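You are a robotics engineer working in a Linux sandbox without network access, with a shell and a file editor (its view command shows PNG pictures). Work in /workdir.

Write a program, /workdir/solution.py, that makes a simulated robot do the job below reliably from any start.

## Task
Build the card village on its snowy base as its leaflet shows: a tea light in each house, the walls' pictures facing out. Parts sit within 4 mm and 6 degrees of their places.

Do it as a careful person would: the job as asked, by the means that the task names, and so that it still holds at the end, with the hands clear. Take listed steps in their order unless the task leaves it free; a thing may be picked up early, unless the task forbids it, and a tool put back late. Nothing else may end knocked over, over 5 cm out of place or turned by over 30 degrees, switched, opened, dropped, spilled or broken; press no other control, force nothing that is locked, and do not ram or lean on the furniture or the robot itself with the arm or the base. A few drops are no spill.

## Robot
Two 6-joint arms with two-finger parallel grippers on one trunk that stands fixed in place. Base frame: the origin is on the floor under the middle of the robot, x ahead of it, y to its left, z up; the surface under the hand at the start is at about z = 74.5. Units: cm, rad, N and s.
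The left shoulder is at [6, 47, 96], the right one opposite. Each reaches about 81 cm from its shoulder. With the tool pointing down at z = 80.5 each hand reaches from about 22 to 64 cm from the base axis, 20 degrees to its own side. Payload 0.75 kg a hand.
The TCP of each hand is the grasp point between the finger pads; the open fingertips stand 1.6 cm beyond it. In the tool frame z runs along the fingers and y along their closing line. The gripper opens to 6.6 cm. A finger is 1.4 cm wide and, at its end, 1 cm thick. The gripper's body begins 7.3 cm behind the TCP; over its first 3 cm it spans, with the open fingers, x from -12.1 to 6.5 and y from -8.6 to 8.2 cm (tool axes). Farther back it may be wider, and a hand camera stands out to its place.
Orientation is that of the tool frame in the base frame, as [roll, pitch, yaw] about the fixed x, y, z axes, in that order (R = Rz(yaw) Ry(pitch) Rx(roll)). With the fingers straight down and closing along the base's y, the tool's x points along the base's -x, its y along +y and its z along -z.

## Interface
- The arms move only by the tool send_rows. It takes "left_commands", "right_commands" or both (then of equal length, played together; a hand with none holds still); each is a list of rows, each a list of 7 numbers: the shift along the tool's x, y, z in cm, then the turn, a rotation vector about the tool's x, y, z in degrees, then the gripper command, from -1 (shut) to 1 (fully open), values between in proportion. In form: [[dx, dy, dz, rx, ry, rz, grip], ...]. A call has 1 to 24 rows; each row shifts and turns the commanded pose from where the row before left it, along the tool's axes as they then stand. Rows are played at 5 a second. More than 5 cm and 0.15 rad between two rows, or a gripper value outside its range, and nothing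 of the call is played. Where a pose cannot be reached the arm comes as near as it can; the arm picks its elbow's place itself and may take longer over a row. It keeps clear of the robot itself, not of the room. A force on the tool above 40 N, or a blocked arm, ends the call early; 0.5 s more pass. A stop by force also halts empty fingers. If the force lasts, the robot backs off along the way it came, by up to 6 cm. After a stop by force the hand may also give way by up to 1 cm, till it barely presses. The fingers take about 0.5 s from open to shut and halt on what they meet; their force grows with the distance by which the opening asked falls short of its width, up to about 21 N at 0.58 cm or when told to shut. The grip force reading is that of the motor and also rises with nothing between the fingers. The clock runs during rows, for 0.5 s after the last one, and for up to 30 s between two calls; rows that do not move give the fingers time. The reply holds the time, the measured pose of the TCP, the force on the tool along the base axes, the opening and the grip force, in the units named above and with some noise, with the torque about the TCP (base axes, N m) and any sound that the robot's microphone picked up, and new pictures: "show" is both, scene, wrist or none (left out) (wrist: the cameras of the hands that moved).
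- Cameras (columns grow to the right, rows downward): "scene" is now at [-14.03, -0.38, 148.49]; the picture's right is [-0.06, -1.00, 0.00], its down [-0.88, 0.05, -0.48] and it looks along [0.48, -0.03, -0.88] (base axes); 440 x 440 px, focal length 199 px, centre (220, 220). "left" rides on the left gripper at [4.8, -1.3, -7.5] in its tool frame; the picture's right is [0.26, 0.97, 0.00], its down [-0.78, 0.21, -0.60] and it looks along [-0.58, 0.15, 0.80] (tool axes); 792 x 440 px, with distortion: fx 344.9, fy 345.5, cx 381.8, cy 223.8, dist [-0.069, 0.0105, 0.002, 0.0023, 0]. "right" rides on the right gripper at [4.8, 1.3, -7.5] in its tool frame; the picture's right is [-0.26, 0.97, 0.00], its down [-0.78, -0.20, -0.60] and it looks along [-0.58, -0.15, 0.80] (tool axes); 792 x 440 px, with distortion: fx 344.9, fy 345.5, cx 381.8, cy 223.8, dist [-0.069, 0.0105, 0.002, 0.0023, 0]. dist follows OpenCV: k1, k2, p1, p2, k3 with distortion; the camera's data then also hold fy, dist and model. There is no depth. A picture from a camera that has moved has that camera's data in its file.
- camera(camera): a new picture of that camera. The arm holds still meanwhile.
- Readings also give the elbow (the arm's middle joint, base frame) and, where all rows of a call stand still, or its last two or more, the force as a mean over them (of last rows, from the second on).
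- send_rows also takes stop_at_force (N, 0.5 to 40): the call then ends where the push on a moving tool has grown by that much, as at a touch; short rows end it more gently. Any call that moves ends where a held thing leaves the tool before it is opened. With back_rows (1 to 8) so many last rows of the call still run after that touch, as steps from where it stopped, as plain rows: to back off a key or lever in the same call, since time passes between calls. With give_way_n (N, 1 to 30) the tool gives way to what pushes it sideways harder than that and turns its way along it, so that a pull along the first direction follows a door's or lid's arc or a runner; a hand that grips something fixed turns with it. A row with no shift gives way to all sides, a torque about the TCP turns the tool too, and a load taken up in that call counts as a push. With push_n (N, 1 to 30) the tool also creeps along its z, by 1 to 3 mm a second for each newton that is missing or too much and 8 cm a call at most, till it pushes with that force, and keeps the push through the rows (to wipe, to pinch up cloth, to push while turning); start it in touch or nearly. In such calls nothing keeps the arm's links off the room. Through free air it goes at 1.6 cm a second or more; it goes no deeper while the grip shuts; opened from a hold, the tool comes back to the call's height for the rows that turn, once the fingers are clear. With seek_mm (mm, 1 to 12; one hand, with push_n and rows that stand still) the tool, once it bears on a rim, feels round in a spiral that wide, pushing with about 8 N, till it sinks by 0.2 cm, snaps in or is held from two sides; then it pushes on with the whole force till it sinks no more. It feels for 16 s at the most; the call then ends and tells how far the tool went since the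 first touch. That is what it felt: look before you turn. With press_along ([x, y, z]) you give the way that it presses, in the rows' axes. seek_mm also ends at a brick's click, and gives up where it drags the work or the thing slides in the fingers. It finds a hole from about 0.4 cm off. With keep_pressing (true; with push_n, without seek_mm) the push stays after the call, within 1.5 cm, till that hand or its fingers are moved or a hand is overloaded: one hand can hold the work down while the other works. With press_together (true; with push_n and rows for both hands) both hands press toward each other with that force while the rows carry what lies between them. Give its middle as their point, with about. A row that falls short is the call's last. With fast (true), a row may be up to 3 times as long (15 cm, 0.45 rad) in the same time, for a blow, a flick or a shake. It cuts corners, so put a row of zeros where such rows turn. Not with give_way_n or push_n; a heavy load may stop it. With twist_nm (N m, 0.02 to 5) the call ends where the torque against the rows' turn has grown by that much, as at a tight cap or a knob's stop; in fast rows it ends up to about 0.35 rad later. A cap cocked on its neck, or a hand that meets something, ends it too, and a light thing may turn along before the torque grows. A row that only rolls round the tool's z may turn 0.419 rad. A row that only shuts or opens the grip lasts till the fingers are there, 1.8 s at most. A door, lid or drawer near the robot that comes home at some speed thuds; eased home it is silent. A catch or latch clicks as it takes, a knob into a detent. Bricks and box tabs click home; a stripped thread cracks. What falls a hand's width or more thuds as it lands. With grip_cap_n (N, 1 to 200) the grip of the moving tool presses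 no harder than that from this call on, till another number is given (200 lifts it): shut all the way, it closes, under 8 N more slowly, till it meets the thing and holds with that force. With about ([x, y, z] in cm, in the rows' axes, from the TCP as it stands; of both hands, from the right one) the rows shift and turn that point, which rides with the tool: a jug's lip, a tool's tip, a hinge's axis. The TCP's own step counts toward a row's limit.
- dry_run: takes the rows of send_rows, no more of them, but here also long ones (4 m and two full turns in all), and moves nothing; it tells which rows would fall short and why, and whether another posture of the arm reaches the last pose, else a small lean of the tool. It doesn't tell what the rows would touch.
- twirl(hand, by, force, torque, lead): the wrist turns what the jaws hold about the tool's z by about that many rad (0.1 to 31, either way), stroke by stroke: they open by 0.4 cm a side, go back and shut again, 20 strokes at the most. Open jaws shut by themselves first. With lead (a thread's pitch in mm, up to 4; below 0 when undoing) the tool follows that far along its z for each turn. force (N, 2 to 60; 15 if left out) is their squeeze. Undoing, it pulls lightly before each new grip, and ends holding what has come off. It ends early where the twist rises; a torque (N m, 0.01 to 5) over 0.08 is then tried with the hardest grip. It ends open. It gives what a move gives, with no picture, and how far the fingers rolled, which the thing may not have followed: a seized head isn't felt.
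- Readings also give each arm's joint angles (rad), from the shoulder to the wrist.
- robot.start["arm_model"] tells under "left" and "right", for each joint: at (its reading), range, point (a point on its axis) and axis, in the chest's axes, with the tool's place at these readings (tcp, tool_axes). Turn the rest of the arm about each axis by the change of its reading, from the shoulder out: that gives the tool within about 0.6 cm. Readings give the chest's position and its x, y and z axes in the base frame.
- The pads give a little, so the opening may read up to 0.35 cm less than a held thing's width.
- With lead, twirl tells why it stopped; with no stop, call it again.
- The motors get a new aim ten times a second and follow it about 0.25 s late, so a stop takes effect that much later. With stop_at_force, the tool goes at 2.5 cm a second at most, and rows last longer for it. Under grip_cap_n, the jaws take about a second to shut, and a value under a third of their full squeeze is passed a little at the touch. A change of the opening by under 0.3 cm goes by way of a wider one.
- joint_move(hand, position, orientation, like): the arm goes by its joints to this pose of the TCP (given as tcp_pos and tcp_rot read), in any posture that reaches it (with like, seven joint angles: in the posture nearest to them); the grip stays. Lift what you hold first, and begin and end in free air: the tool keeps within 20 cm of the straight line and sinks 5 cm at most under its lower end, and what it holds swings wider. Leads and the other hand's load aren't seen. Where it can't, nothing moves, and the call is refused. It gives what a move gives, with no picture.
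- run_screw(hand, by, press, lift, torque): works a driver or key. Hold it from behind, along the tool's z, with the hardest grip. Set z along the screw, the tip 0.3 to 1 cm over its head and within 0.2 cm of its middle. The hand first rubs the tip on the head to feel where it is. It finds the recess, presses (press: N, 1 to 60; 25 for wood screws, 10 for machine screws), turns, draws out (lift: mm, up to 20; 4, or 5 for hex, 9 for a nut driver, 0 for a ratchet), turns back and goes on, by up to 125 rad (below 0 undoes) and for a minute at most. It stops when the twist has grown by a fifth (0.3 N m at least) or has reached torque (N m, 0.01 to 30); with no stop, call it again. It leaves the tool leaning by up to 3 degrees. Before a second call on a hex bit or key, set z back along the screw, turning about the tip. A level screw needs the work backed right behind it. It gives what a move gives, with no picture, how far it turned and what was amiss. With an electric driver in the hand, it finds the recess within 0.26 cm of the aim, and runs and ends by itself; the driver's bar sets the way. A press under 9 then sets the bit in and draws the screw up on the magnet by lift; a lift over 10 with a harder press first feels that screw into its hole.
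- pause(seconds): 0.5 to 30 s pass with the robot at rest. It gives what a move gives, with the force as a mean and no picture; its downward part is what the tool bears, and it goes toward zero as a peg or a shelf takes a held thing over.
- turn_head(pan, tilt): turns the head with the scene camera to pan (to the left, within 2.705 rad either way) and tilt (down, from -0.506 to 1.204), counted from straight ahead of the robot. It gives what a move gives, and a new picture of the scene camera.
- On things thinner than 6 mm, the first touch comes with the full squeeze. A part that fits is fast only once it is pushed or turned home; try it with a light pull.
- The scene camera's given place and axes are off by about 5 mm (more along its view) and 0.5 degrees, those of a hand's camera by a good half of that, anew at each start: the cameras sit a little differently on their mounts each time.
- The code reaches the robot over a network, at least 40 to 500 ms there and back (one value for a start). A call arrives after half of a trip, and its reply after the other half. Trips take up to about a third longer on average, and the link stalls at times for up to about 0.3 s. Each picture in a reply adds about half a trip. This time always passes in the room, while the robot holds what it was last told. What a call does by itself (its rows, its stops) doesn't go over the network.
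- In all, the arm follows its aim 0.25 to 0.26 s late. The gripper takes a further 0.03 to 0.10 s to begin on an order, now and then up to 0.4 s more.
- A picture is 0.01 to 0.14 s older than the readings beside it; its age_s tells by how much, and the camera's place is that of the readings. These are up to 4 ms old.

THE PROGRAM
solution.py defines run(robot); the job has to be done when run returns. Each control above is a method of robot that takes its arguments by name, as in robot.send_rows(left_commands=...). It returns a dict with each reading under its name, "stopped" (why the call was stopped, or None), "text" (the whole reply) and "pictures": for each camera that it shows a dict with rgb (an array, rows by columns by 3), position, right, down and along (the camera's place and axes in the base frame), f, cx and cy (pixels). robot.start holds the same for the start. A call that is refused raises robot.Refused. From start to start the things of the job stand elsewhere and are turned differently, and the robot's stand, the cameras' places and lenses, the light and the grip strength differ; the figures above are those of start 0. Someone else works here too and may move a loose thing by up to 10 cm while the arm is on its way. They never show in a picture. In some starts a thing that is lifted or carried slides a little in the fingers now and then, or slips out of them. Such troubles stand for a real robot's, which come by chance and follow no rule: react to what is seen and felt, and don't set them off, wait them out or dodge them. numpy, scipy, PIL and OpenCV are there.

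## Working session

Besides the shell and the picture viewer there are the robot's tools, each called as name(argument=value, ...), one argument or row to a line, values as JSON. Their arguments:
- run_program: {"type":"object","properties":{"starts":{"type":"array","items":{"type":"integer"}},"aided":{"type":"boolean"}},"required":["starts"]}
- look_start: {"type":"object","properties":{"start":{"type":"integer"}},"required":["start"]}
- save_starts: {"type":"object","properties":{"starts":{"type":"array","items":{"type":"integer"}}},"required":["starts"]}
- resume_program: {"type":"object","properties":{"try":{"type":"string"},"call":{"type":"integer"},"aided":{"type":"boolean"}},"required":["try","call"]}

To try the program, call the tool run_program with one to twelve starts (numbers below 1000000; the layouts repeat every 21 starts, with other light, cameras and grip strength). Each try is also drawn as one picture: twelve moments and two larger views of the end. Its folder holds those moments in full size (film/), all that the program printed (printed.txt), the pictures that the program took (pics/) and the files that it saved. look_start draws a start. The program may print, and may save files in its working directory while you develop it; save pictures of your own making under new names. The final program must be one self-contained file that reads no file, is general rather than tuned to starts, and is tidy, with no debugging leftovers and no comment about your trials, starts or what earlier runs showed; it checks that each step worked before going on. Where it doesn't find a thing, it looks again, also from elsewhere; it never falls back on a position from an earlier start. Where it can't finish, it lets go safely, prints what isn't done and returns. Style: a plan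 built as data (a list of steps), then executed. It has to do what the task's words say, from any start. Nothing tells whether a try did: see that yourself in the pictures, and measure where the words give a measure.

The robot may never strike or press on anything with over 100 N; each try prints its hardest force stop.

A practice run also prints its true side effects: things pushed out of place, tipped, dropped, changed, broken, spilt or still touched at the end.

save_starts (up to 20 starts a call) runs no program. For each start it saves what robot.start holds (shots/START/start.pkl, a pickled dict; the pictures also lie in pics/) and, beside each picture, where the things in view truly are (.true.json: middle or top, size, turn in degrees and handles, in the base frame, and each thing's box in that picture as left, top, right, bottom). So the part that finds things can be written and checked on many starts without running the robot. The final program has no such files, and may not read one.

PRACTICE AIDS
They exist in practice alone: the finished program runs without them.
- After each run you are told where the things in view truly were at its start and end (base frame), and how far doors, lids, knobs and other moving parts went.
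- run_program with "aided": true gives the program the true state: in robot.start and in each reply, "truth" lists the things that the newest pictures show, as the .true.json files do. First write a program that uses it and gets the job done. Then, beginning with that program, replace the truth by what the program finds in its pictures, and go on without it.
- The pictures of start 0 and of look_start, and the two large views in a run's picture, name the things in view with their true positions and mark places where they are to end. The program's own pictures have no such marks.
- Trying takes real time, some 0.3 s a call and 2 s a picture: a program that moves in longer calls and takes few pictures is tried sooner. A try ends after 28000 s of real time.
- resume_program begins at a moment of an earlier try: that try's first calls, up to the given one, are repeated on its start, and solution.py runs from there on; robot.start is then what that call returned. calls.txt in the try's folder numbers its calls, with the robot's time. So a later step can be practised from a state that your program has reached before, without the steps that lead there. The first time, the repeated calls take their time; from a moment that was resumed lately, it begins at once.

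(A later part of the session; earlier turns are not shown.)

View /workdir/tmp/scenes.png

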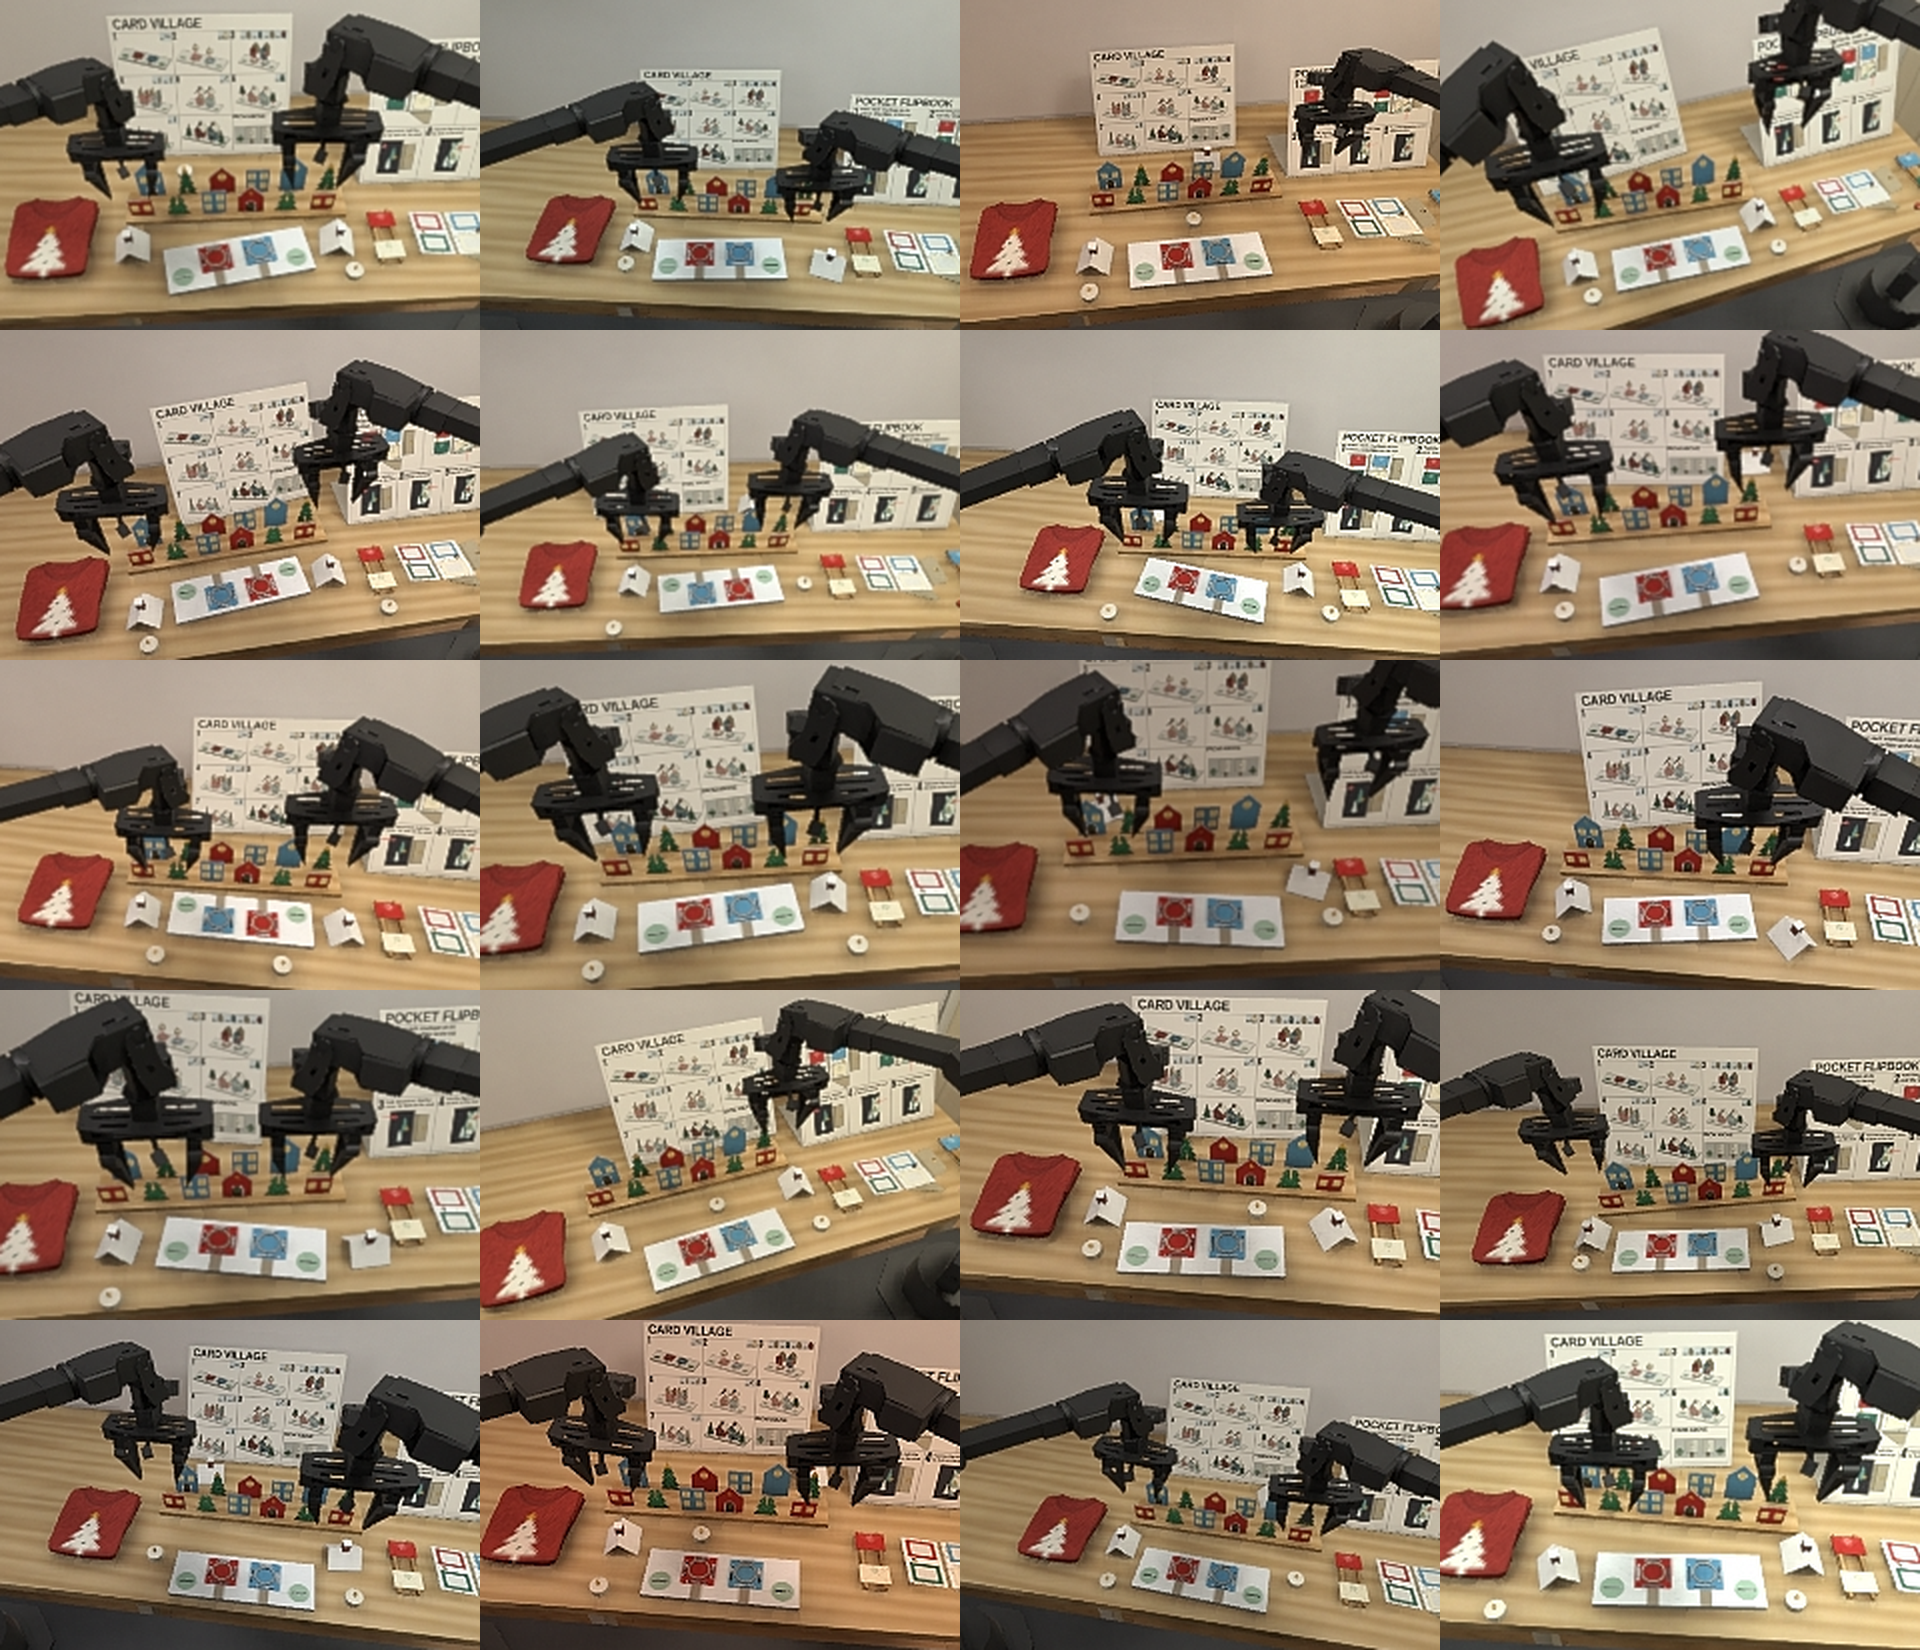

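```bash
cd /workdir; mkdir -p dev; cat > dev/lib0.py <<'EOF'
import numpy as np, pickle, time
from scipy.spatial.transform import Rotation as Rot

def rpy(v): return Rot.from_euler('xyz', v).as_matrix()
DOWN = np.diag([-1., 1., -1.])
def Rz(d): return Rot.from_euler('z', d, degrees=True).as_matrix()
def Ry(d): return Rot.from_euler('y', d, degrees=True).as_matrix()
def Rx(d): return Rot.from_euler('x', d, degrees=True).as_matrix()

class Arm:
    def __init__(s, robot, side):
        s.robot, s.side = robot, side
        s.r = robot.start
        s.p, s.R = s.read()
        s.grip = 1.0
    def read(s):
        return np.array(s.r[s.side + '_tcp_pos'], float), rpy(s.r[s.side + '_tcp_rot'])
    def rows(s, p, R, step=3.0, turn=0.12):
        rv = Rot.from_matrix(s.R.T @ R).as_rotvec()
        n = int(max(1, np.ceil(np.linalg.norm(p - s.p) / step), np.ceil(np.linalg.norm(rv) / turn)))
        out = []
        Rc = s.R
        for i in range(n):
            out.append(list(Rc.T @ (p - s.p) / n) + list(np.degrees(rv / n)) + [s.grip])
            Rc = Rc @ Rot.from_rotvec(rv / n).as_matrix()
        s.p, s.R = np.array(p, float), R
        return out
    def go(s, p, R=None, step=3.0, turn=0.12, hold=0, **kw):
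        rows = s.rows(np.array(p, float), s.R if R is None else R, step, turn) + [[0]*6 + [s.grip]] * hold
        while rows:
            part, rows = rows[:24], rows[24:]
            k = dict(kw)
            if rows: k.pop('show', None)
            s.r = s.robot.send_rows(**{s.side + '_commands': [[float(x) for x in r] for r in part]}, **k)
            if s.r['stopped']:
                print('STOP', s.r['stopped']); break
        p, R = s.read()
        print(s.side, 'cmd', s.p.round(2), 'err', (p - s.p).round(2), np.degrees(Rot.from_matrix(R @ s.R.T).as_rotvec()).round(2), 'F', s.r[s.side + '_force'], 'w', s.r[s.side + '_gripper_width'])
        return s.r
EOF
cat > dev/e1.py <<'EOF'
def run(robot):
    L, R = Arm(robot, 'left'), Arm(robot, 'right')
    R.go([30, -35, 105], DOWN)
    r = L.go([50, 2, 108], Ry(-35) @ DOWN, show='both')
    print(r['text'])
    L.go([60, 5, 104], Ry(-50) @ DOWN, show='wrist')
    L.go([66, 5, 102], Ry(-50) @ DOWN, show='wrist')
    L.go([64, 5, 97], Ry(-40) @ DOWN, show='wrist')
    L.go([45, 5, 100], DOWN, show='wrist')
    L.go([30, 0, 95], DOWN, show='wrist')
    L.go([30, 0, 85], DOWN, show='wrist')
    L.go([35, -3, 83], DOWN, show='wrist')
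    r = L.go([35, 8, 83], DOWN, show='wrist')
    print(r['text']); print(r['truth'])
EOF
cat dev/lib0.py dev/e1.py > solution.py
```

```text
(no output)
```

run_program(
  starts=[0],
  aided=true,
)

```text
start 0: the program ran to its end; ended at 17 s after 10 calls; force stops 0; side effects: none; picture: runs/003_start0/film.png
truly, at the start (base frame, cm): village base middle [36.4, -2.8, 75.4], turned -81.0 degrees; battery tea light middle [64.0, 9.4, 76.3], turned 20.0 degrees; snowy roof middle [41.1, 21.0, 77.5], turned -87.0 degrees; door wall middle [49.8, -6.3, 79.6], turned -90.0 degrees; gable wall middle [56.1, 0.0, 79.6], turned -90.0 degrees; window wall middle [50.0, 18.9, 78.0], turned -90.0 degrees; window wall middle [49.7, -23.1, 78.0], turned -90.0 degrees; battery tea light middle [32.0, -27.8, 76.3], turned -111.0 degrees; snowy roof middle [40.5, -25.5, 77.5], turned -95.0 degrees; door wall middle [56.2, 16.8, 80.6], turned -90.0 degrees; gable wall middle [56.0, -16.8, 80.6], turned -90.0 degrees; window wall middle [56.0, -8.4, 79.0], turned -90.0 degrees; window wall middle [49.9, 2.1, 79.0], turned -90.0 degrees; short fir half middle [50.0, 10.5, 78.5], turned -90.0 degrees; tall fir half middle [56.1, 8.4, 79.7], turned -90.0 degrees; short fir half middle [49.8, -14.7, 78.5], turned -90.0 degrees
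truly, at the end (base frame, cm): village base middle [36.4, -2.8, 75.4], turned -81.0 degrees; battery tea light middle [64.0, 9.4, 76.3], turned 20.0 degrees; snowy roof middle [41.1, 21.0, 77.5], turned -87.0 degrees; door wall middle [49.8, -6.3, 79.6], turned -90.0 degrees; gable wall middle [56.1, 0.0, 79.6], turned -90.0 degrees; window wall middle [50.0, 18.9, 78.0], turned -90.0 degrees; window wall middle [49.7, -23.1, 78.0], turned -90.0 degrees; battery tea light middle [32.0, -27.8, 76.3], turned -111.0 degrees; snowy roof middle [40.5, -25.5, 77.5], turned -95.0 degrees; door wall middle [56.2, 16.8, 80.6], turned -90.0 degrees; gable wall middle [56.0, -16.8, 80.6], turned -90.0 degrees; window wall middle [56.0, -8.4, 79.0], turned -90.0 degrees; window wall middle [49.9, 2.1, 79.0], turned -90.0 degrees; short fir half middle [50.0, 10.5, 78.5], turned -90.0 degrees; tall fir half middle [56.1, 8.4, 79.7], turned -90.0 degrees; short fir half middle [49.8, -14.7, 78.5], turned -90.0 degrees
-0.04]
right_gripper_width: 6.63
right_grip_force: 0.1
right_joint angles: [0.464, -0.293, 0.0, 1.913, 0.007, 1.524, 0.466]
right_elbow: [3.26, -48.18, 126.06]
left joints allow a turn about the tool's z of: [3.84, -2.094]
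chest position: [-0.0, -0.0, 96.0]
chest axes: [[1.0, 0.0, 0.0], [0.0, 1.0, 0.0], [0.0, 0.0, 1.0]]
head pan, tilt: [-0.056, 1.07]
[{'name': 'village base', 'centre': [36.4, -2.8, 75.4], 'size': [32.0, 11.5, 1.8], 'yaw': -81.0, 'tilt': 0, 'foot_top_z': [74.5, 76.3]}, {'name': 'battery tea light', 'centre': [64.0, 9.4, 76.3], 'size': [3.8, 3.8, 3.6], 'yaw': 20.0, 'tilt': 0, 'foot_top_z': [74.5, 78.1]}, {'name': 'snowy roof', 'centre': [41.1, 21.0, 77.5], 'size': [7.6, 7.6, 6.1], 'yaw': -87.0, 'tilt': 0, 'foot_top_z': [74.5, 80.6]}, {'name': 'door wall', 'centre': [49.8, -6.3, 79.6], 'size': [6.2, 0.3, 9.0], 'yaw': -90.0, 'tilt': 0, 'foot_top_z': [75.1, 84.1]}, {'name': 'gable wall', 'centre': [56.1, 0.0, 79.6], 'size': [6.2, 0.3, 9.0], 'yaw': -90.0, 'tilt': 0, 'foot_top_z': [75.1, 84.1]}, {'name': 'window wall', 'centre': [50.0, 18.9, 78.0], 'size': [5.5, 0.3, 5.8], 'yaw': -90.0, 'tilt': 0, 'foot_top_z': [75.1, 80.9]}, {'name': 'window wall', 'centre': [49.7, -23.1, 78.0], 'size': [5.5, 0.3, 5.8], 'yaw': -90.0, 'tilt': 0, 'foot_top_z': [75.1, 80.9]}, {'name': 'battery tea light', 'centre': [32.0, -27.8, 76.3], 'size': [3.8, 3.8, 3.6], 'yaw': -111.0, 'tilt': 0, 'foot_top_z': [74.5, 78.1]}, {'name': 'snowy roof', 'centre': [40.5, -25.5, 77.5], 'size': [7.6, 7.6, 6.1], 'yaw': -95.0, 'tilt': 0, 'foot_top_z': [74.5, 80.6]}, {'name': 'door wall', 'centre': [56.2, 16.8, 80.6], 'size': [6.2, 0.3, 11.0], 'yaw': -90.0, 'tilt': 0, 'foot_top_z': [75.1, 86.1]}, {'name': 'gable wall', 'centre': [56.0, -16.8, 80.6], 'size': [6.2, 0.3, 11.0], 'yaw': -90.0, 'tilt': 0, 'foot_top_z': [75.1, 86.1]}, {'name': 'window wall', 'centre': [56.0, -8.4, 79.0], 'size': [5.5, 0.3, 7.8], 'yaw': -90.0, 'tilt': 0, 'foot_top_z': [75.1, 82.9]}, {'name': 'window wall', 'centre': [49.9, 2.1, 79.0], 'size': [5.5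, 0.3, 7.8], 'yaw': -90.0, 'tilt': 0, 'foot_top_z': [75.1, 82.9]}, {'name': 'short fir half', 'centre': [50.0, 10.5, 78.5], 'size': [5.4, 0.3, 6.8], 'yaw': -90.0, 'tilt': 0, 'foot_top_z': [75.1, 82.0]}, {'name': 'tall fir half', 'centre': [56.1, 8.4, 79.7], 'size': [5.4, 0.3, 9.2], 'yaw': -90.0, 'tilt': 0, 'foot_top_z': [75.1, 84.3]}, {'name': 'short fir half', 'centre': [49.8, -14.7, 78.5], 'size': [5.4, 0.3, 6.8], 'yaw': -90.0, 'tilt': 0, 'foot_top_z': [75.1, 82.0]}]
```

```bash
cd /workdir; ls -R runs/003_start0; cat runs/003_start0/calls.txt; cut -c1-600 runs/003_start0/printed.txt | head -120
```

```text
runs/003_start0:
calls.txt
film
film.png
pics
printed.txt
solution.py

runs/003_start0/film:
00_0s.png
01_0s.png
02_4s.png
03_4s.png
04_4s.png
05_11s.png
06_11s.png
07_17s.png
08_17s.png
09_17s.png
10_17s.png
11_17s.png

runs/003_start0/pics:
000_left.json
000_left.png
000_right.json
000_right.png
000_scene.json
000_scene.png
002_left.json
002_left.png
002_scene.json
002_scene.png
003_left.json
003_left.png
004_left.json
004_left.png
005_left.json
005_left.png
006_left.json
006_left.png
008_left.json
008_left.png
009_left.json
009_left.png
010_left.json
010_left.png
011_left.json
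011_left.png
1 2.0 s send_rows
2 4.1 s send_rows
3 5.7 s send_rows
4 7.1 s send_rows
5 8.2 s send_rows
6 10.4 s send_rows
7 12.3 s send_rows
8 13.8 s send_rows
9 15.2 s send_rows
10 16.7 s send_rows
right cmd [ 30. -35. 105.] err [0.22 0.3  0.05] [ 0.21 -0.   -0.21] F [4.5, 2.1, 1.8] w 6.63
left cmd [ 50.   2. 108.] err [-1.57  2.15 -1.52] [-0.18  4.98 -0.02] F [-5.4, 7.8, -2.0] w 6.58
clock: 4.1
left_tcp_pos: [48.43, 4.15, 106.48]
left_tcp_rot: [-3.138, 0.524, -3.14]
left_force: [-5.4, 7.8, -2.0]
left_torque: [-0.11, 0.02, 0.02]
left_gripper_width: 6.58
left_grip_force: 0.1
left_joint angles: [0.923, 0.836, 0.0, 0.321, -0.408, 1.641, 0.822]
left_elbow: [21.77, 26.27, 111.57]
left hand out of reach, approached as far as the arm can: row 7 (row 7: the arm is stretched; short by 0.4 cm and 0.017 rad)
right_tcp_pos: [30.14, -34.73, 105.02]
right_tcp_rot: [3.137, -0.002, 3.14]
right_force: [4.6, 3.7, 1.6]
right_torque: [0.0, -0.09, -0.11]
right_gripper_width: 6.63
right_grip_force: 0.1
right_joint angles: [0.466, -0.29, 0.0, 1.909, 0.005, 1.524, 0.466]
right_elbow: [3.26, -48.18, 126.06]
left joints allow a turn about the tool's z of: [3.84, -2.269]
chest position: [-0.0, -0.0, 96.0]
chest axes: [[1.0, 0.0, 0.0], [0.0, 1.0, 0.0], [0.0, 0.0, 1.0]]
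head pan, tilt: [-0.056, 1.07]
left cmd [ 60.   5. 104.] err [-1.96  1.73 -2.83] [ 0.27  5.6  -0.04] F [7.2, -6.3, 2.6] w 6.58
left cmd [ 66.   5. 102.] err [-4.44  1.9  -2.91] [ 0.95  6.1  -0.23] F [-2.0, 2.3, 1.1] w 6.58
left cmd [64.  5. 97.] err [-4.91  1.75 -3.59] [ 0.96  5.84 -0.5 ] F [8.5, -10.0, -0.7] w 6.58
left cmd [ 45.   5. 100.] err [-3.68  2.25 -1.36] [ 0.73  5.1  -0.24] F [11.0, -12.8, 1.6] w 6.58
left cmd [30.  0. 95.] err [-4.56  2.26  0.08] [ 1.03  4.69 -0.53] F [5.3, -10.3, 0.2] w 6.58
left cmd [30.  0. 85.] err [-5.13  2.37  1.27] [-0.21  4.18  0.21] F [1.1, -1.1, 2.4] w 6.58
left cmd [35. -3. 83.] err [-5.98  2.34  0.36] [0.48 4.81 0.19] F [-5.9, 9.2, -0.5] w 6.58
left cmd [35.  8. 83.] err [-5.55  2.14 -0.06] [0.77 4.99 0.17] F [3.6, -6.2, -1.6] w 6.58
clock: 16.7
left_tcp_pos: [29.45, 10.14, 82.94]
left_tcp_rot: [3.128, -0.087, -3.138]
left_force: [3.6, -6.2, -1.6]
left_torque: [0.05, -0.03, 0.06]
left_gripper_width: 6.58
left_grip_force: 0.0
left_joint angles: [0.974, 0.508, 0.0, 1.642, 0.075, 1.052, 0.937]
left_elbow: [17.21, 30.69, 119.42]
right_tcp_pos: [30.05, -34.82, 104.96]
right_tcp_rot: [3.136, -0.003, 3.138]
right_force: [2.0, 2.2, 1.7]
right_torque: [-0.01, -0.03, -0.04]
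right_gripper_width: 6.63
right_grip_force: 0.1
right_joint angles: [0.464, -0.293, 0.0, 1.913, 0.007, 1.524, 0.466]
right_elbow: [3.26, -48.18, 126.06]
left joints allow a turn about the tool's z of: [3.84, -2.094]
chest position: [-0.0, -0.0, 96.0]
chest axes: [[1.0, 0.0, 0.0], [0.0, 1.0, 0.0], [0.0, 0.0, 1.0]]
head pan, tilt: [-0.056, 1.07]
[{'name': 'village base', 'centre': [36.4, -2.8, 75.4], 'size': [32.0, 11.5, 1.8], 'yaw': -81.0, 'tilt': 0, 'foot_top_z': [74.5, 76.3]}, {'name': 'battery tea light', 'centre': [64.0, 9.4, 76.3], 'size': [3.8, 3.8, 3.6], 'yaw': 20.0, 'tilt': 0, 'foot_top_z': [74.5, 78.1]}, {'name': 'snowy roof', 'centre': [41.1, 21.0, 77.5], 'size': [7.6, 7.6, 6.1], 'yaw': -87.0, 'tilt': 0, 'foot_top_z': [74.5, 80.6]}, {'name': 'door wall', 'centre': [49.8, -6.3, 79.6], 'size': [6.2, 0.3, 9.0], 'yaw': -90.0, 'tilt': 0, 'foot_top_z': [75.1, 84.1]}, {'name': 'gable wall', 'centre': [56.1, 0.0, 79.6], 'size': [6.
```

View /workdir/runs/003_start0/film.png

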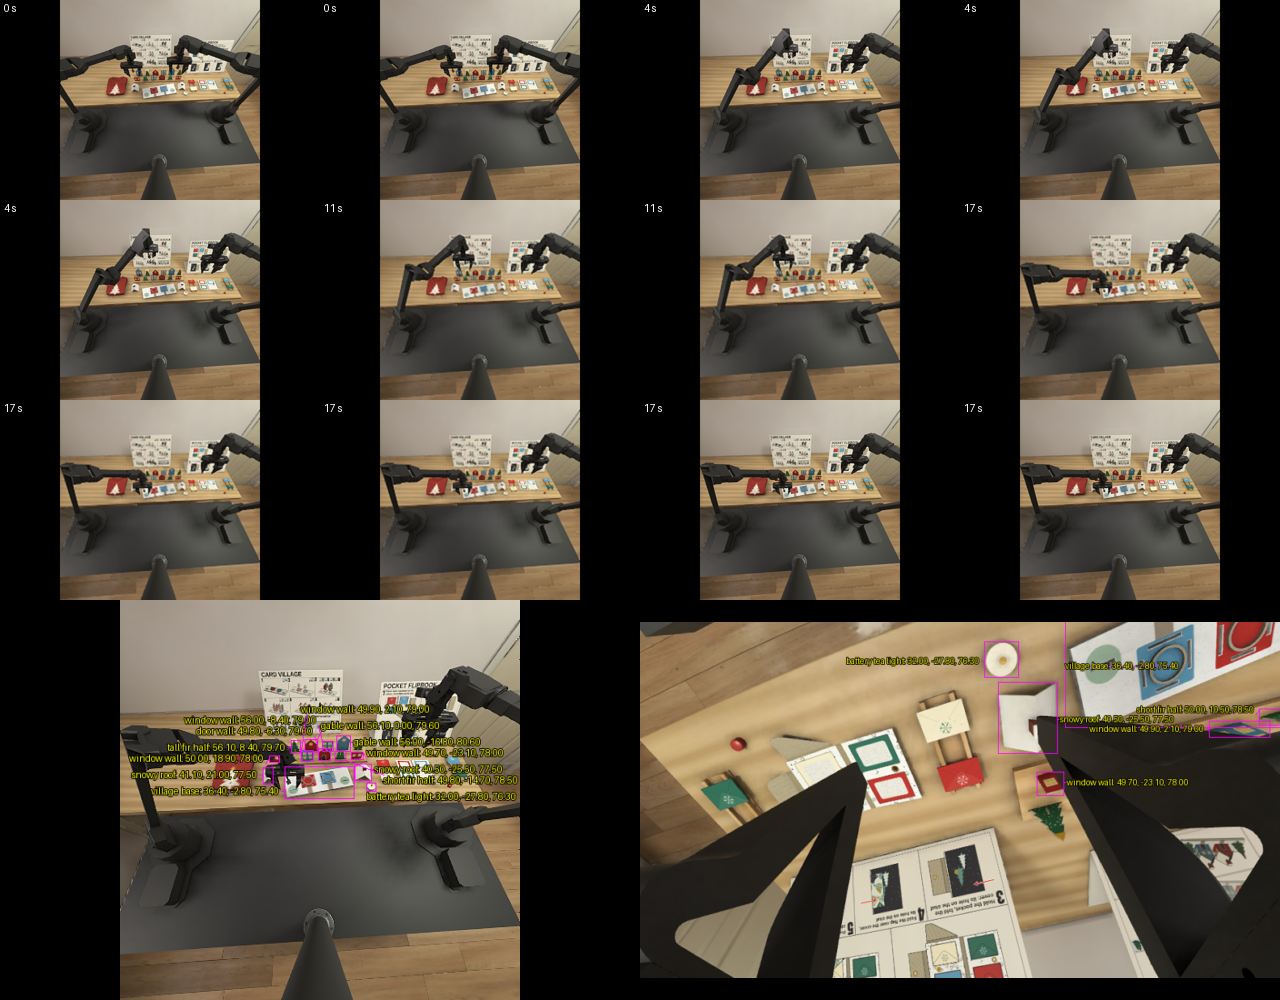

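```bash
cd /workdir; python3 -c "
from PIL import Image
W=Image.new('RGB',(2*792,4*440))
for i,n in enumerate([2,3,4,5,6,8,9,10]):
    W.paste(Image.open(f'runs/003_start0/pics/{n:03d}_left.png').rotate(180),((i%2)*792,(i//2)*440))
W.save('tmp/a.png')"
```

```text
(no output)
```

View /workdir/tmp/a.png

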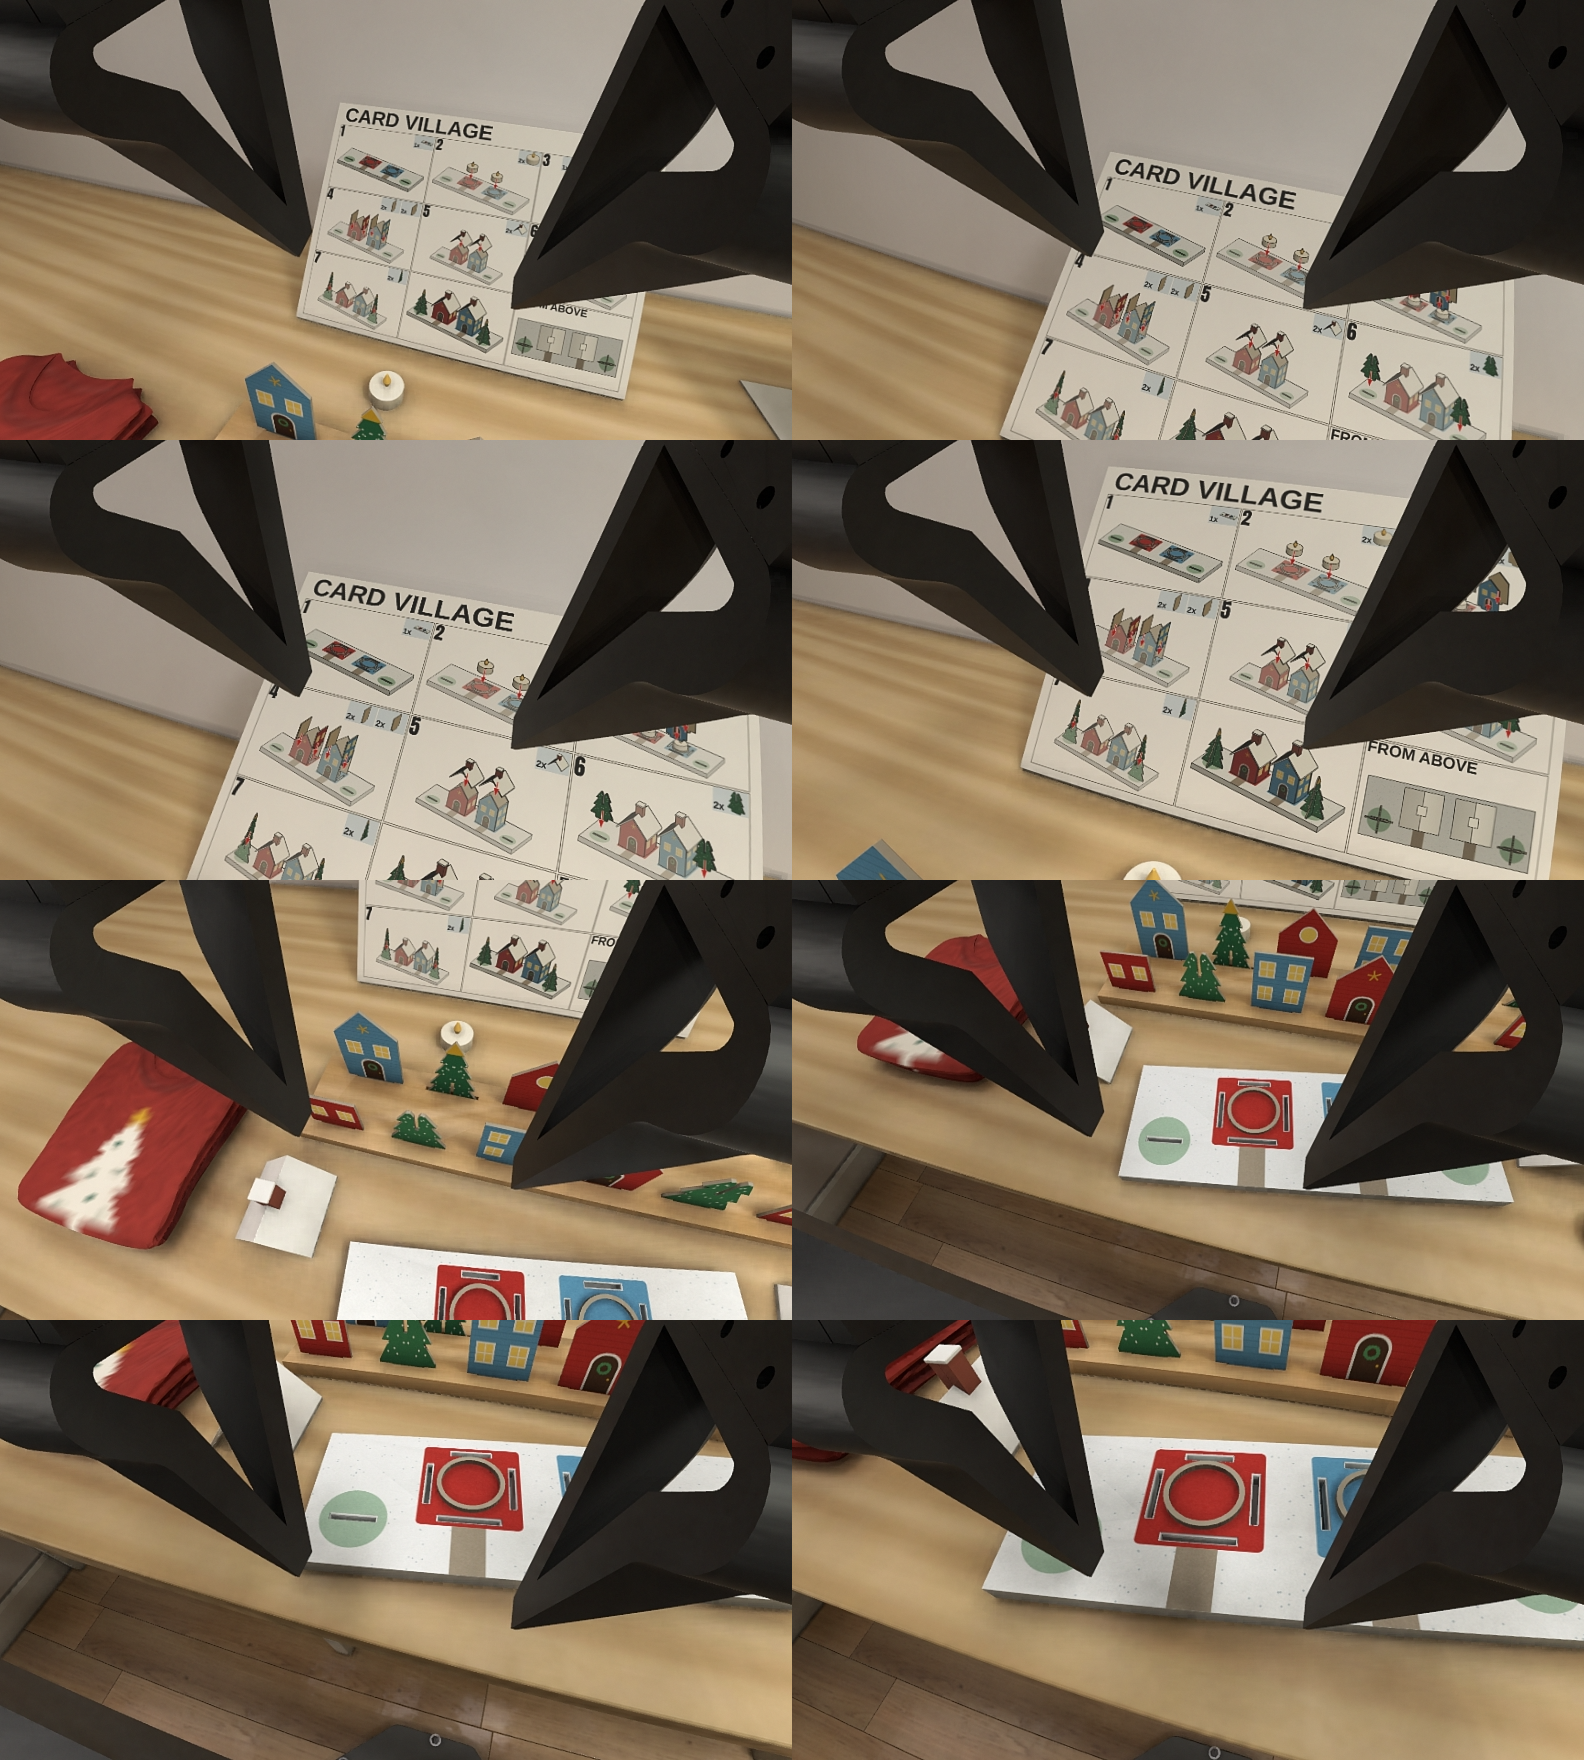

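```bash
cd /workdir; cat > dev/kin.py <<'EOF'
import numpy as np
from scipy.spatial.transform import Rotation as Rot
def rpy(v): return Rot.from_euler('xyz', v).as_matrix()
def _r(a, i):
    c, s = np.cos(a), np.sin(a)
    return np.array([[[1,0,0],[0,c,-s],[0,s,c]], [[c,0,s],[0,1,0],[-s,0,c]], [[c,-s,0],[s,c,0],[0,0,1]]][i], float)
def Rx(d): return _r(np.radians(d), 0)
def Ry(d): return _r(np.radians(d), 1)
def Rz(d): return _r(np.radians(d), 2)
DOWN = np.diag([-1., 1., -1.])
SG = {'left': 1, 'right': -1}
L1, A1, L2, L3 = 30.59, 0.1962, 30.0, 19.97
LIM = np.array([[-3.054,3.054],[-1.815,1.2217],[0.035,3.1067],[-3.054,3.054],[-1.8326,2.199],[-3.054,3.054]])
def fk(side, q):
    g = SG[side]
    R0 = _r(-g*q[0], 2)
    S = np.array([6., 47*g, 96.])
    E = S + R0 @ _r(q[1]+A1, 1) @ [0,0,L1]
    R3 = R0 @ _r(q[1]+q[2], 1)
    W = E + R3 @ [0,0,L2]
    R = R3 @ _r(-g*q[3], 2) @ _r(q[4], 1) @ _r(-g*q[5], 2)
    return W + R[:,2]*L3, R
def ik(side, p, R):
    g = SG[side]
    W = np.array(p) - R[:,2]*L3 - [6., 47*g, 96.]
    r = np.hypot(W[0], W[1]); d = np.hypot(r, W[2])
    if d > L1+L2-0.02: return None
    psi = np.arctan2(W[1], W[0])
    el = np.arccos((d*d-L1*L1-L2*L2)/(2*L1*L2))
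    up = np.arctan2(r, W[2]) - np.arctan2(L2*np.sin(el), L1+L2*np.cos(el))
    q1, q2 = up-A1, el+A1
    M = (_r(psi,2) @ _r(q1+q2,1)).T @ R
    b = np.arccos(np.clip(M[2,2],-1,1)); a = np.arctan2(M[1,2], M[0,2]); c = np.arctan2(M[2,1], -M[2,0])
    return np.array([-g*psi, q1, q2, -g*a, b, -g*c])
def ok(q, m=0.0): return q is not None and np.all(q>LIM[:,0]+m) and np.all(q<LIM[:,1]-m)
def cam_in_tool(side):
    g = SG[side]
    C = np.array([[0.26*g,0.97,0],[-0.78,0.205*g,-0.60],[-0.58,0.15*g,0.80]]).T
    u,_,v = np.linalg.svd(C)
    return np.array([4.8,-1.3*g,-7.5]), u@v
EOF
python3 -c "
import sys; sys.path.insert(0,'dev')
from kin import *
import pickle
np.set_printoptions(suppress=True,precision=4,linewidth=200)
for s in [0,2,3,11]:
  d=pickle.load(open(f'shots/{s}/start.pkl','rb'))
  for side in SG:
    q=np.delete(d['arm_model'][side]['at'],2)
    p,R=fk(side,q)
    Rr=rpy(d[side+'_tcp_rot'])
    c=d['pictures'][side]
    print(p-d[side+'_tcp_pos'],Rot.from_matrix(R@Rr.T).as_rotvec(),ik(side,p,R)-q, Rr.T@(c['position']-d[side+'_tcp_pos']), (Rr.T@np.array([c['right'],c['down'],c['along']]).T).T.ravel())
    print('   ax5',d['arm_model'][side]['axis'][4], q)
"; cat runs/003_start0/pics/003_left.json; python3 -c "
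import sys; sys.path.insert(0,'dev')
from kin import *
p,R=fk('left',[0.923, 0.836, 0.321, -0.408, 1.641, 0.822]); print(p,Rot.from_matrix(R).as_euler('xyz'))"
```

```text
[-0.0225 -0.0134  0.0058] [-0.      0.001  -0.0007] [ 0. -0.  0.  0. -0.  0.] [ 4.8463 -1.2917 -7.4092] [ 0.2556  0.9667 -0.0004 -0.7758  0.2049 -0.5969 -0.577   0.1528  0.8023]
   ax5 [-0.7071, 0.6719, 0.2202] [ 0.7599  0.3539  1.4388 -0.0003  1.3711  0.7556]
[0.023  0.011  0.0254] [-0.0007  0.      0.0006] [-0. -0. -0. -0.  0.  0.] [ 4.8182  1.2291 -7.5334] [-0.2572  0.9664 -0.0003 -0.7748 -0.2064 -0.5976 -0.5775 -0.1535  0.8018]
   ax5 [0.6284, 0.7771, -0.0366] [0.8908 0.2117 1.3957 0.0005 1.5556 0.8845]
[-0.0031 -0.0093  0.0031] [ 0.0004  0.0016 -0.0013] [ 0.  0. -0.  0.  0.  0.] [ 4.7945 -1.2922 -7.4338] [ 0.2535  0.9674 -0.0003 -0.7771  0.2035 -0.5955 -0.5761  0.1511  0.8034]
   ax5 [-0.8681, -0.399, 0.2954] [-0.4308  0.0682  1.8024 -0.0014  1.2985 -0.4279]
[-0.0064  0.0114  0.0001] [0.001  0.0016 0.0007] [ 0.  0.  0.  0. -0.  0.] [ 4.841   1.3356 -7.497 ] [-0.2583  0.966  -0.0002 -0.7762 -0.2077 -0.5954 -0.5753 -0.1536  0.8034]
   ax5 [0.9654, 0.1604, -0.2055] [ 0.1648  0.103   1.6748 -0.0012  1.3849  0.1627]
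[-0.0156 -0.0204  0.0007] [-0.0002  0.0006 -0.0005] [ 0. -0.  0. -0. -0.  0.] [ 4.8311 -1.2914 -7.4193] [ 0.2562  0.9667 -0.0014 -0.7759  0.2047 -0.5968 -0.5765  0.1539  0.8024]
   ax5 [-0.4543, 0.8546, -0.2515] [1.0821 0.4938 0.8229 0.0019 1.8479 1.0763]
[0.0047 0.0042 0.0189] [-0.0008  0.0016  0.0016] [ 0. -0.  0.  0.  0.  0.] [ 4.8562  1.2978 -7.5015] [-0.2551  0.9669 -0.0001 -0.7768 -0.2052 -0.5953 -0.5757 -0.1517  0.8034]
   ax5 [0.9197, 0.3921, 0.018] [ 0.403  -0.1028  1.6556 -0.0007  1.606   0.4019]
[ 0.046  -0.0111 -0.0045] [-0.0008 -0.0002 -0.0006] [ 0. -0. -0. -0.  0.  0.] [ 4.7887 -1.2904 -7.3984] [ 0.2571  0.9663  0.0022 -0.775   0.2075 -0.597  -0.5773  0.1517  0.8023]
   ax5 [-0.6817, -0.6931, 0.2344] [-0.7936  0.0529  1.7544 -0.0012  1.3627 -0.7922]
[-0.0119 -0.0166  0.0029] [-0.0001  0.0007  0.0013] [ 0.  0.  0.  0. -0.  0.] [ 4.7513  1.2585 -7.5268] [-0.2544  0.9671  0.001  -0.776  -0.2035 -0.597  -0.5771 -0.1527  0.8022]
   ax5 [0.4856, 0.8644, 0.1303] [1.0591 0.3131 1.127  0.0023 1.7232 1.0514]
{"position": [49.34, 5.45, 103.06], "right": [-0.1813, 0.9679, -0.1736], "down": [0.1368, 0.1998, 0.9702], "along": [0.9739, 0.1523, -0.1687], "f": 344.9, "cx": 381.8, "cy": 223.8, "fy": 345.5, "dist": [-0.069, 0.0105, 0.002, 0.0023, 0], "model": "radial", "age_s": 0.03}[ 48.38630711   4.08631244 106.44762523] [-3.13776955  0.52247661 -3.14101953]
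```

```bash
cd /workdir; cat > dev/util.py <<'EOF'
import json, numpy as np, cv2
from PIL import Image
np.set_printoptions(suppress=True, precision=3, linewidth=200)
K = np.array([[344.9,0,381.8],[0,345.5,223.8],[0,0,1]]); D = np.array([-0.069,0.0105,0.002,0.0023,0])
def load(path):
    j = json.load(open(path+'.json'))
    R = np.array([j['right'], j['down'], j['along']]).T
    u,_,v = np.linalg.svd(R)
    return np.array(Image.open(path+'.png').convert('RGB')), np.array(j['position']), u@v
def ray(R, uv):
    n = cv2.undistortPoints(np.array(uv,float).reshape(-1,1,2), K, D).reshape(-1,2)
    return (R @ np.c_[n, np.ones(len(n))].T).T
def onz(p, R, uv, z):
    d = ray(R, uv); return p + d*((z-p[2])/d[:,2])[:,None]
def tri(obs):
    A = np.zeros((3,3)); b = np.zeros(3)
    for p,R,uv in obs:
        d = ray(R,[uv])[0]; d/=np.linalg.norm(d); M=np.eye(3)-np.outer(d,d); A+=M; b+=M@p
    return np.linalg.solve(A,b)
def sheet(paths, out, cols=2, rot=True, scale=1.0):
    ims=[Image.open(p).convert('RGB') for p in paths]
    w,h=int(792*scale),int(440*scale)
    W=Image.new('RGB',(cols*w,((len(ims)+cols-1)//cols)*h))
    for i,im in enumerate(ims):
        if rot and im.size[0]==792: im=im.rotate(180)
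        if scale!=1: im=im.resize((int(im.size[0]*scale),h),Image.LANCZOS)
        W.paste(im,((i%cols)*w,(i//cols)*h))
    W.save(out)
EOF
python3 -c "
import sys; sys.path.insert(0,'dev')
from util import *
f=lambda x,y:(791-x,439-y)
_,p,R=load('runs/003_start0/pics/002_left'); _,p2,R2=load('runs/003_start0/pics/005_left')
print(p,p2)
print(onz(p,R,[f(297,318),f(626,399)],74.5))
print(onz(p2,R2,[f(1021-792,767-440)],74.5))
print(tri([(p,R,f(339,103)),(p2,R2,f(1107-792,466-440))]))
print(tri([(p,R,f(297,318)),(p2,R2,f(1021-792,767-440))]))
"
```

```text
[ 40.5    2.87 110.5 ] [50.88  5.51 96.82]
[[ 76.185  23.157  74.5  ]
 [ 76.976 -23.549  74.5  ]]
[[73.335 24.398 74.5  ]]
[ 93.203  25.999 102.942]
[67.038 18.426 82.238]
```

```bash
cd /workdir; cat > dev/lib1.py <<'EOF'
import pickle, time
np.set_printoptions(suppress=True, precision=3, linewidth=200)
LOG = []
class Arm:
    def __init__(s, robot, side):
        s.robot, s.side = robot, side
        s.r = robot.start
        s.p, s.R = s.read()
        s.grip = 1.0
    def read(s):
        return np.array(s.r[s.side + '_tcp_pos'], float), rpy(s.r[s.side + '_tcp_rot'])
    def row(s, p, R):
        r = list(s.R.T @ (p - s.p)) + list(np.degrees(Rot.from_matrix(s.R.T @ R).as_rotvec())) + [s.grip]
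        s.p, s.R = np.array(p, float), R
        return [float(x) for x in r]
    def play(s, rows, tag='', **kw):
        while rows:
            part, rows = rows[:24], rows[24:]
            k = dict(kw)
            if rows: k.pop('show', None)
            s.r = s.robot.send_rows(**{s.side + '_commands': part}, **k)
            if s.r['stopped']:
                print('STOP', s.r['stopped']); break
        p, R = s.read()
        for l in s.r['text'].split('\n'):
            if ':' not in l[:22] and 'joints allow' not in l: print('   !', l)
        LOG.append(dict(tag=tag, side=s.side, p=s.p.copy(), R=s.R.copy(), r={k: v for k, v in s.r.items()}))
        print(tag, s.side, 'cmd', s.p.round(2), 'err', (p - s.p).round(2), np.degrees(Rot.from_matrix(R @ s.R.T).as_rotvec()).round(2), 'F', s.r[s.side + '_force'], 'w', s.r[s.side + '_gripper_width'], s.r[s.side + '_grip_force'])
        return s.r
    def line(s, p, R=None, step=3.0, turn=0.12, hold=0, **kw):
        R = s.R if R is None else R
        p0, R0 = s.p, s.R
        rv = Rot.from_matrix(R0.T @ R).as_rotvec()
        n = int(max(1, np.ceil(np.linalg.norm(p - p0) / step), np.ceil(np.linalg.norm(rv) / turn)))
        rows = [s.row(p0 + (p - p0) * t, R0 @ Rot.from_rotvec(rv * t).as_matrix()) for t in np.arange(1, n + 1) / n]
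        return s.play(rows + [[0]*6 + [s.grip]] * hold, **kw)
    def go(s, p, R=None, hold=0, **kw):
        R = s.R if R is None else R
        q0, q1 = ik(s.side, s.p, s.R), ik(s.side, p, R)
        if not ok(q1, 0.01):
            print('UNREACHABLE', p, q1); return None
        n = 1
        while True:
            P = [fk(s.side, q0 + (q1 - q0) * t) for t in np.arange(n + 1) / n]
            if all(np.linalg.norm(a[0]-b[0]) < 3.5 and Rot.from_matrix(a[1].T @ b[1]).magnitude() < 0.13 for a, b in zip(P, P[1:])): break
            n += 1
        print('   minz', min(a[0][2] for a in P))
        return s.play([s.row(*a) for a in P[1:]] + [[0]*6 + [s.grip]] * hold, **kw)
    def cam(s, c, R, **kw):
        return s.go(np.array(c) - R @ cam_in_tool(s.side)[0], R, show='wrist', **kw)
def dump(): pickle.dump(LOG, open('log.pkl', 'wb'))
EOF
cat > dev/e2.py <<'EOF'
def run(robot):
    L, R = Arm(robot, 'left'), Arm(robot, 'right')
    R.go([30, -35, 105], DOWN)
    L.cam([45, 12, 100], Ry(-50) @ DOWN)
    for y in (14, 4):
        L.cam([56, y, 97], Rz(-5) @ Ry(-55) @ DOWN)
        L.cam([58, y, 94], Rz(-5) @ Ry(-55) @ DOWN)
    L.cam([58, 0, 95], Rz(-25) @ Ry(-55) @ DOWN)
    L.cam([57, -3, 96], Rz(-35) @ Ry(-50) @ DOWN)
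    L.go([35, 30, 100], Rz(-90) @ Ry(-55) @ DOWN)
    L.cam([35, 22, 104], Rz(-98) @ Ry(-65) @ DOWN)
    for a in (0, 45, 90, 135, 180):
        R.go([35, -8, 98], Rz(a) @ DOWN)
        robot.camera(camera='left')
    R.grip = -1
    R.go([35, -8, 98], Rz(90) @ DOWN)
    robot.camera(camera='left'); robot.camera(camera='right')
    R.go([35, -8, 98], Rz(0) @ DOWN)
    robot.camera(camera='left')
    R.grip = 1
    R.go([35, -4, 102], Rz(90) @ Ry(-88) @ DOWN)
    robot.camera(camera='left')
    R.go([30, -35, 105], DOWN)
    dump()
EOF
cat dev/kin.py dev/lib1.py dev/e2.py > solution.py
```

```text
(no output)
```

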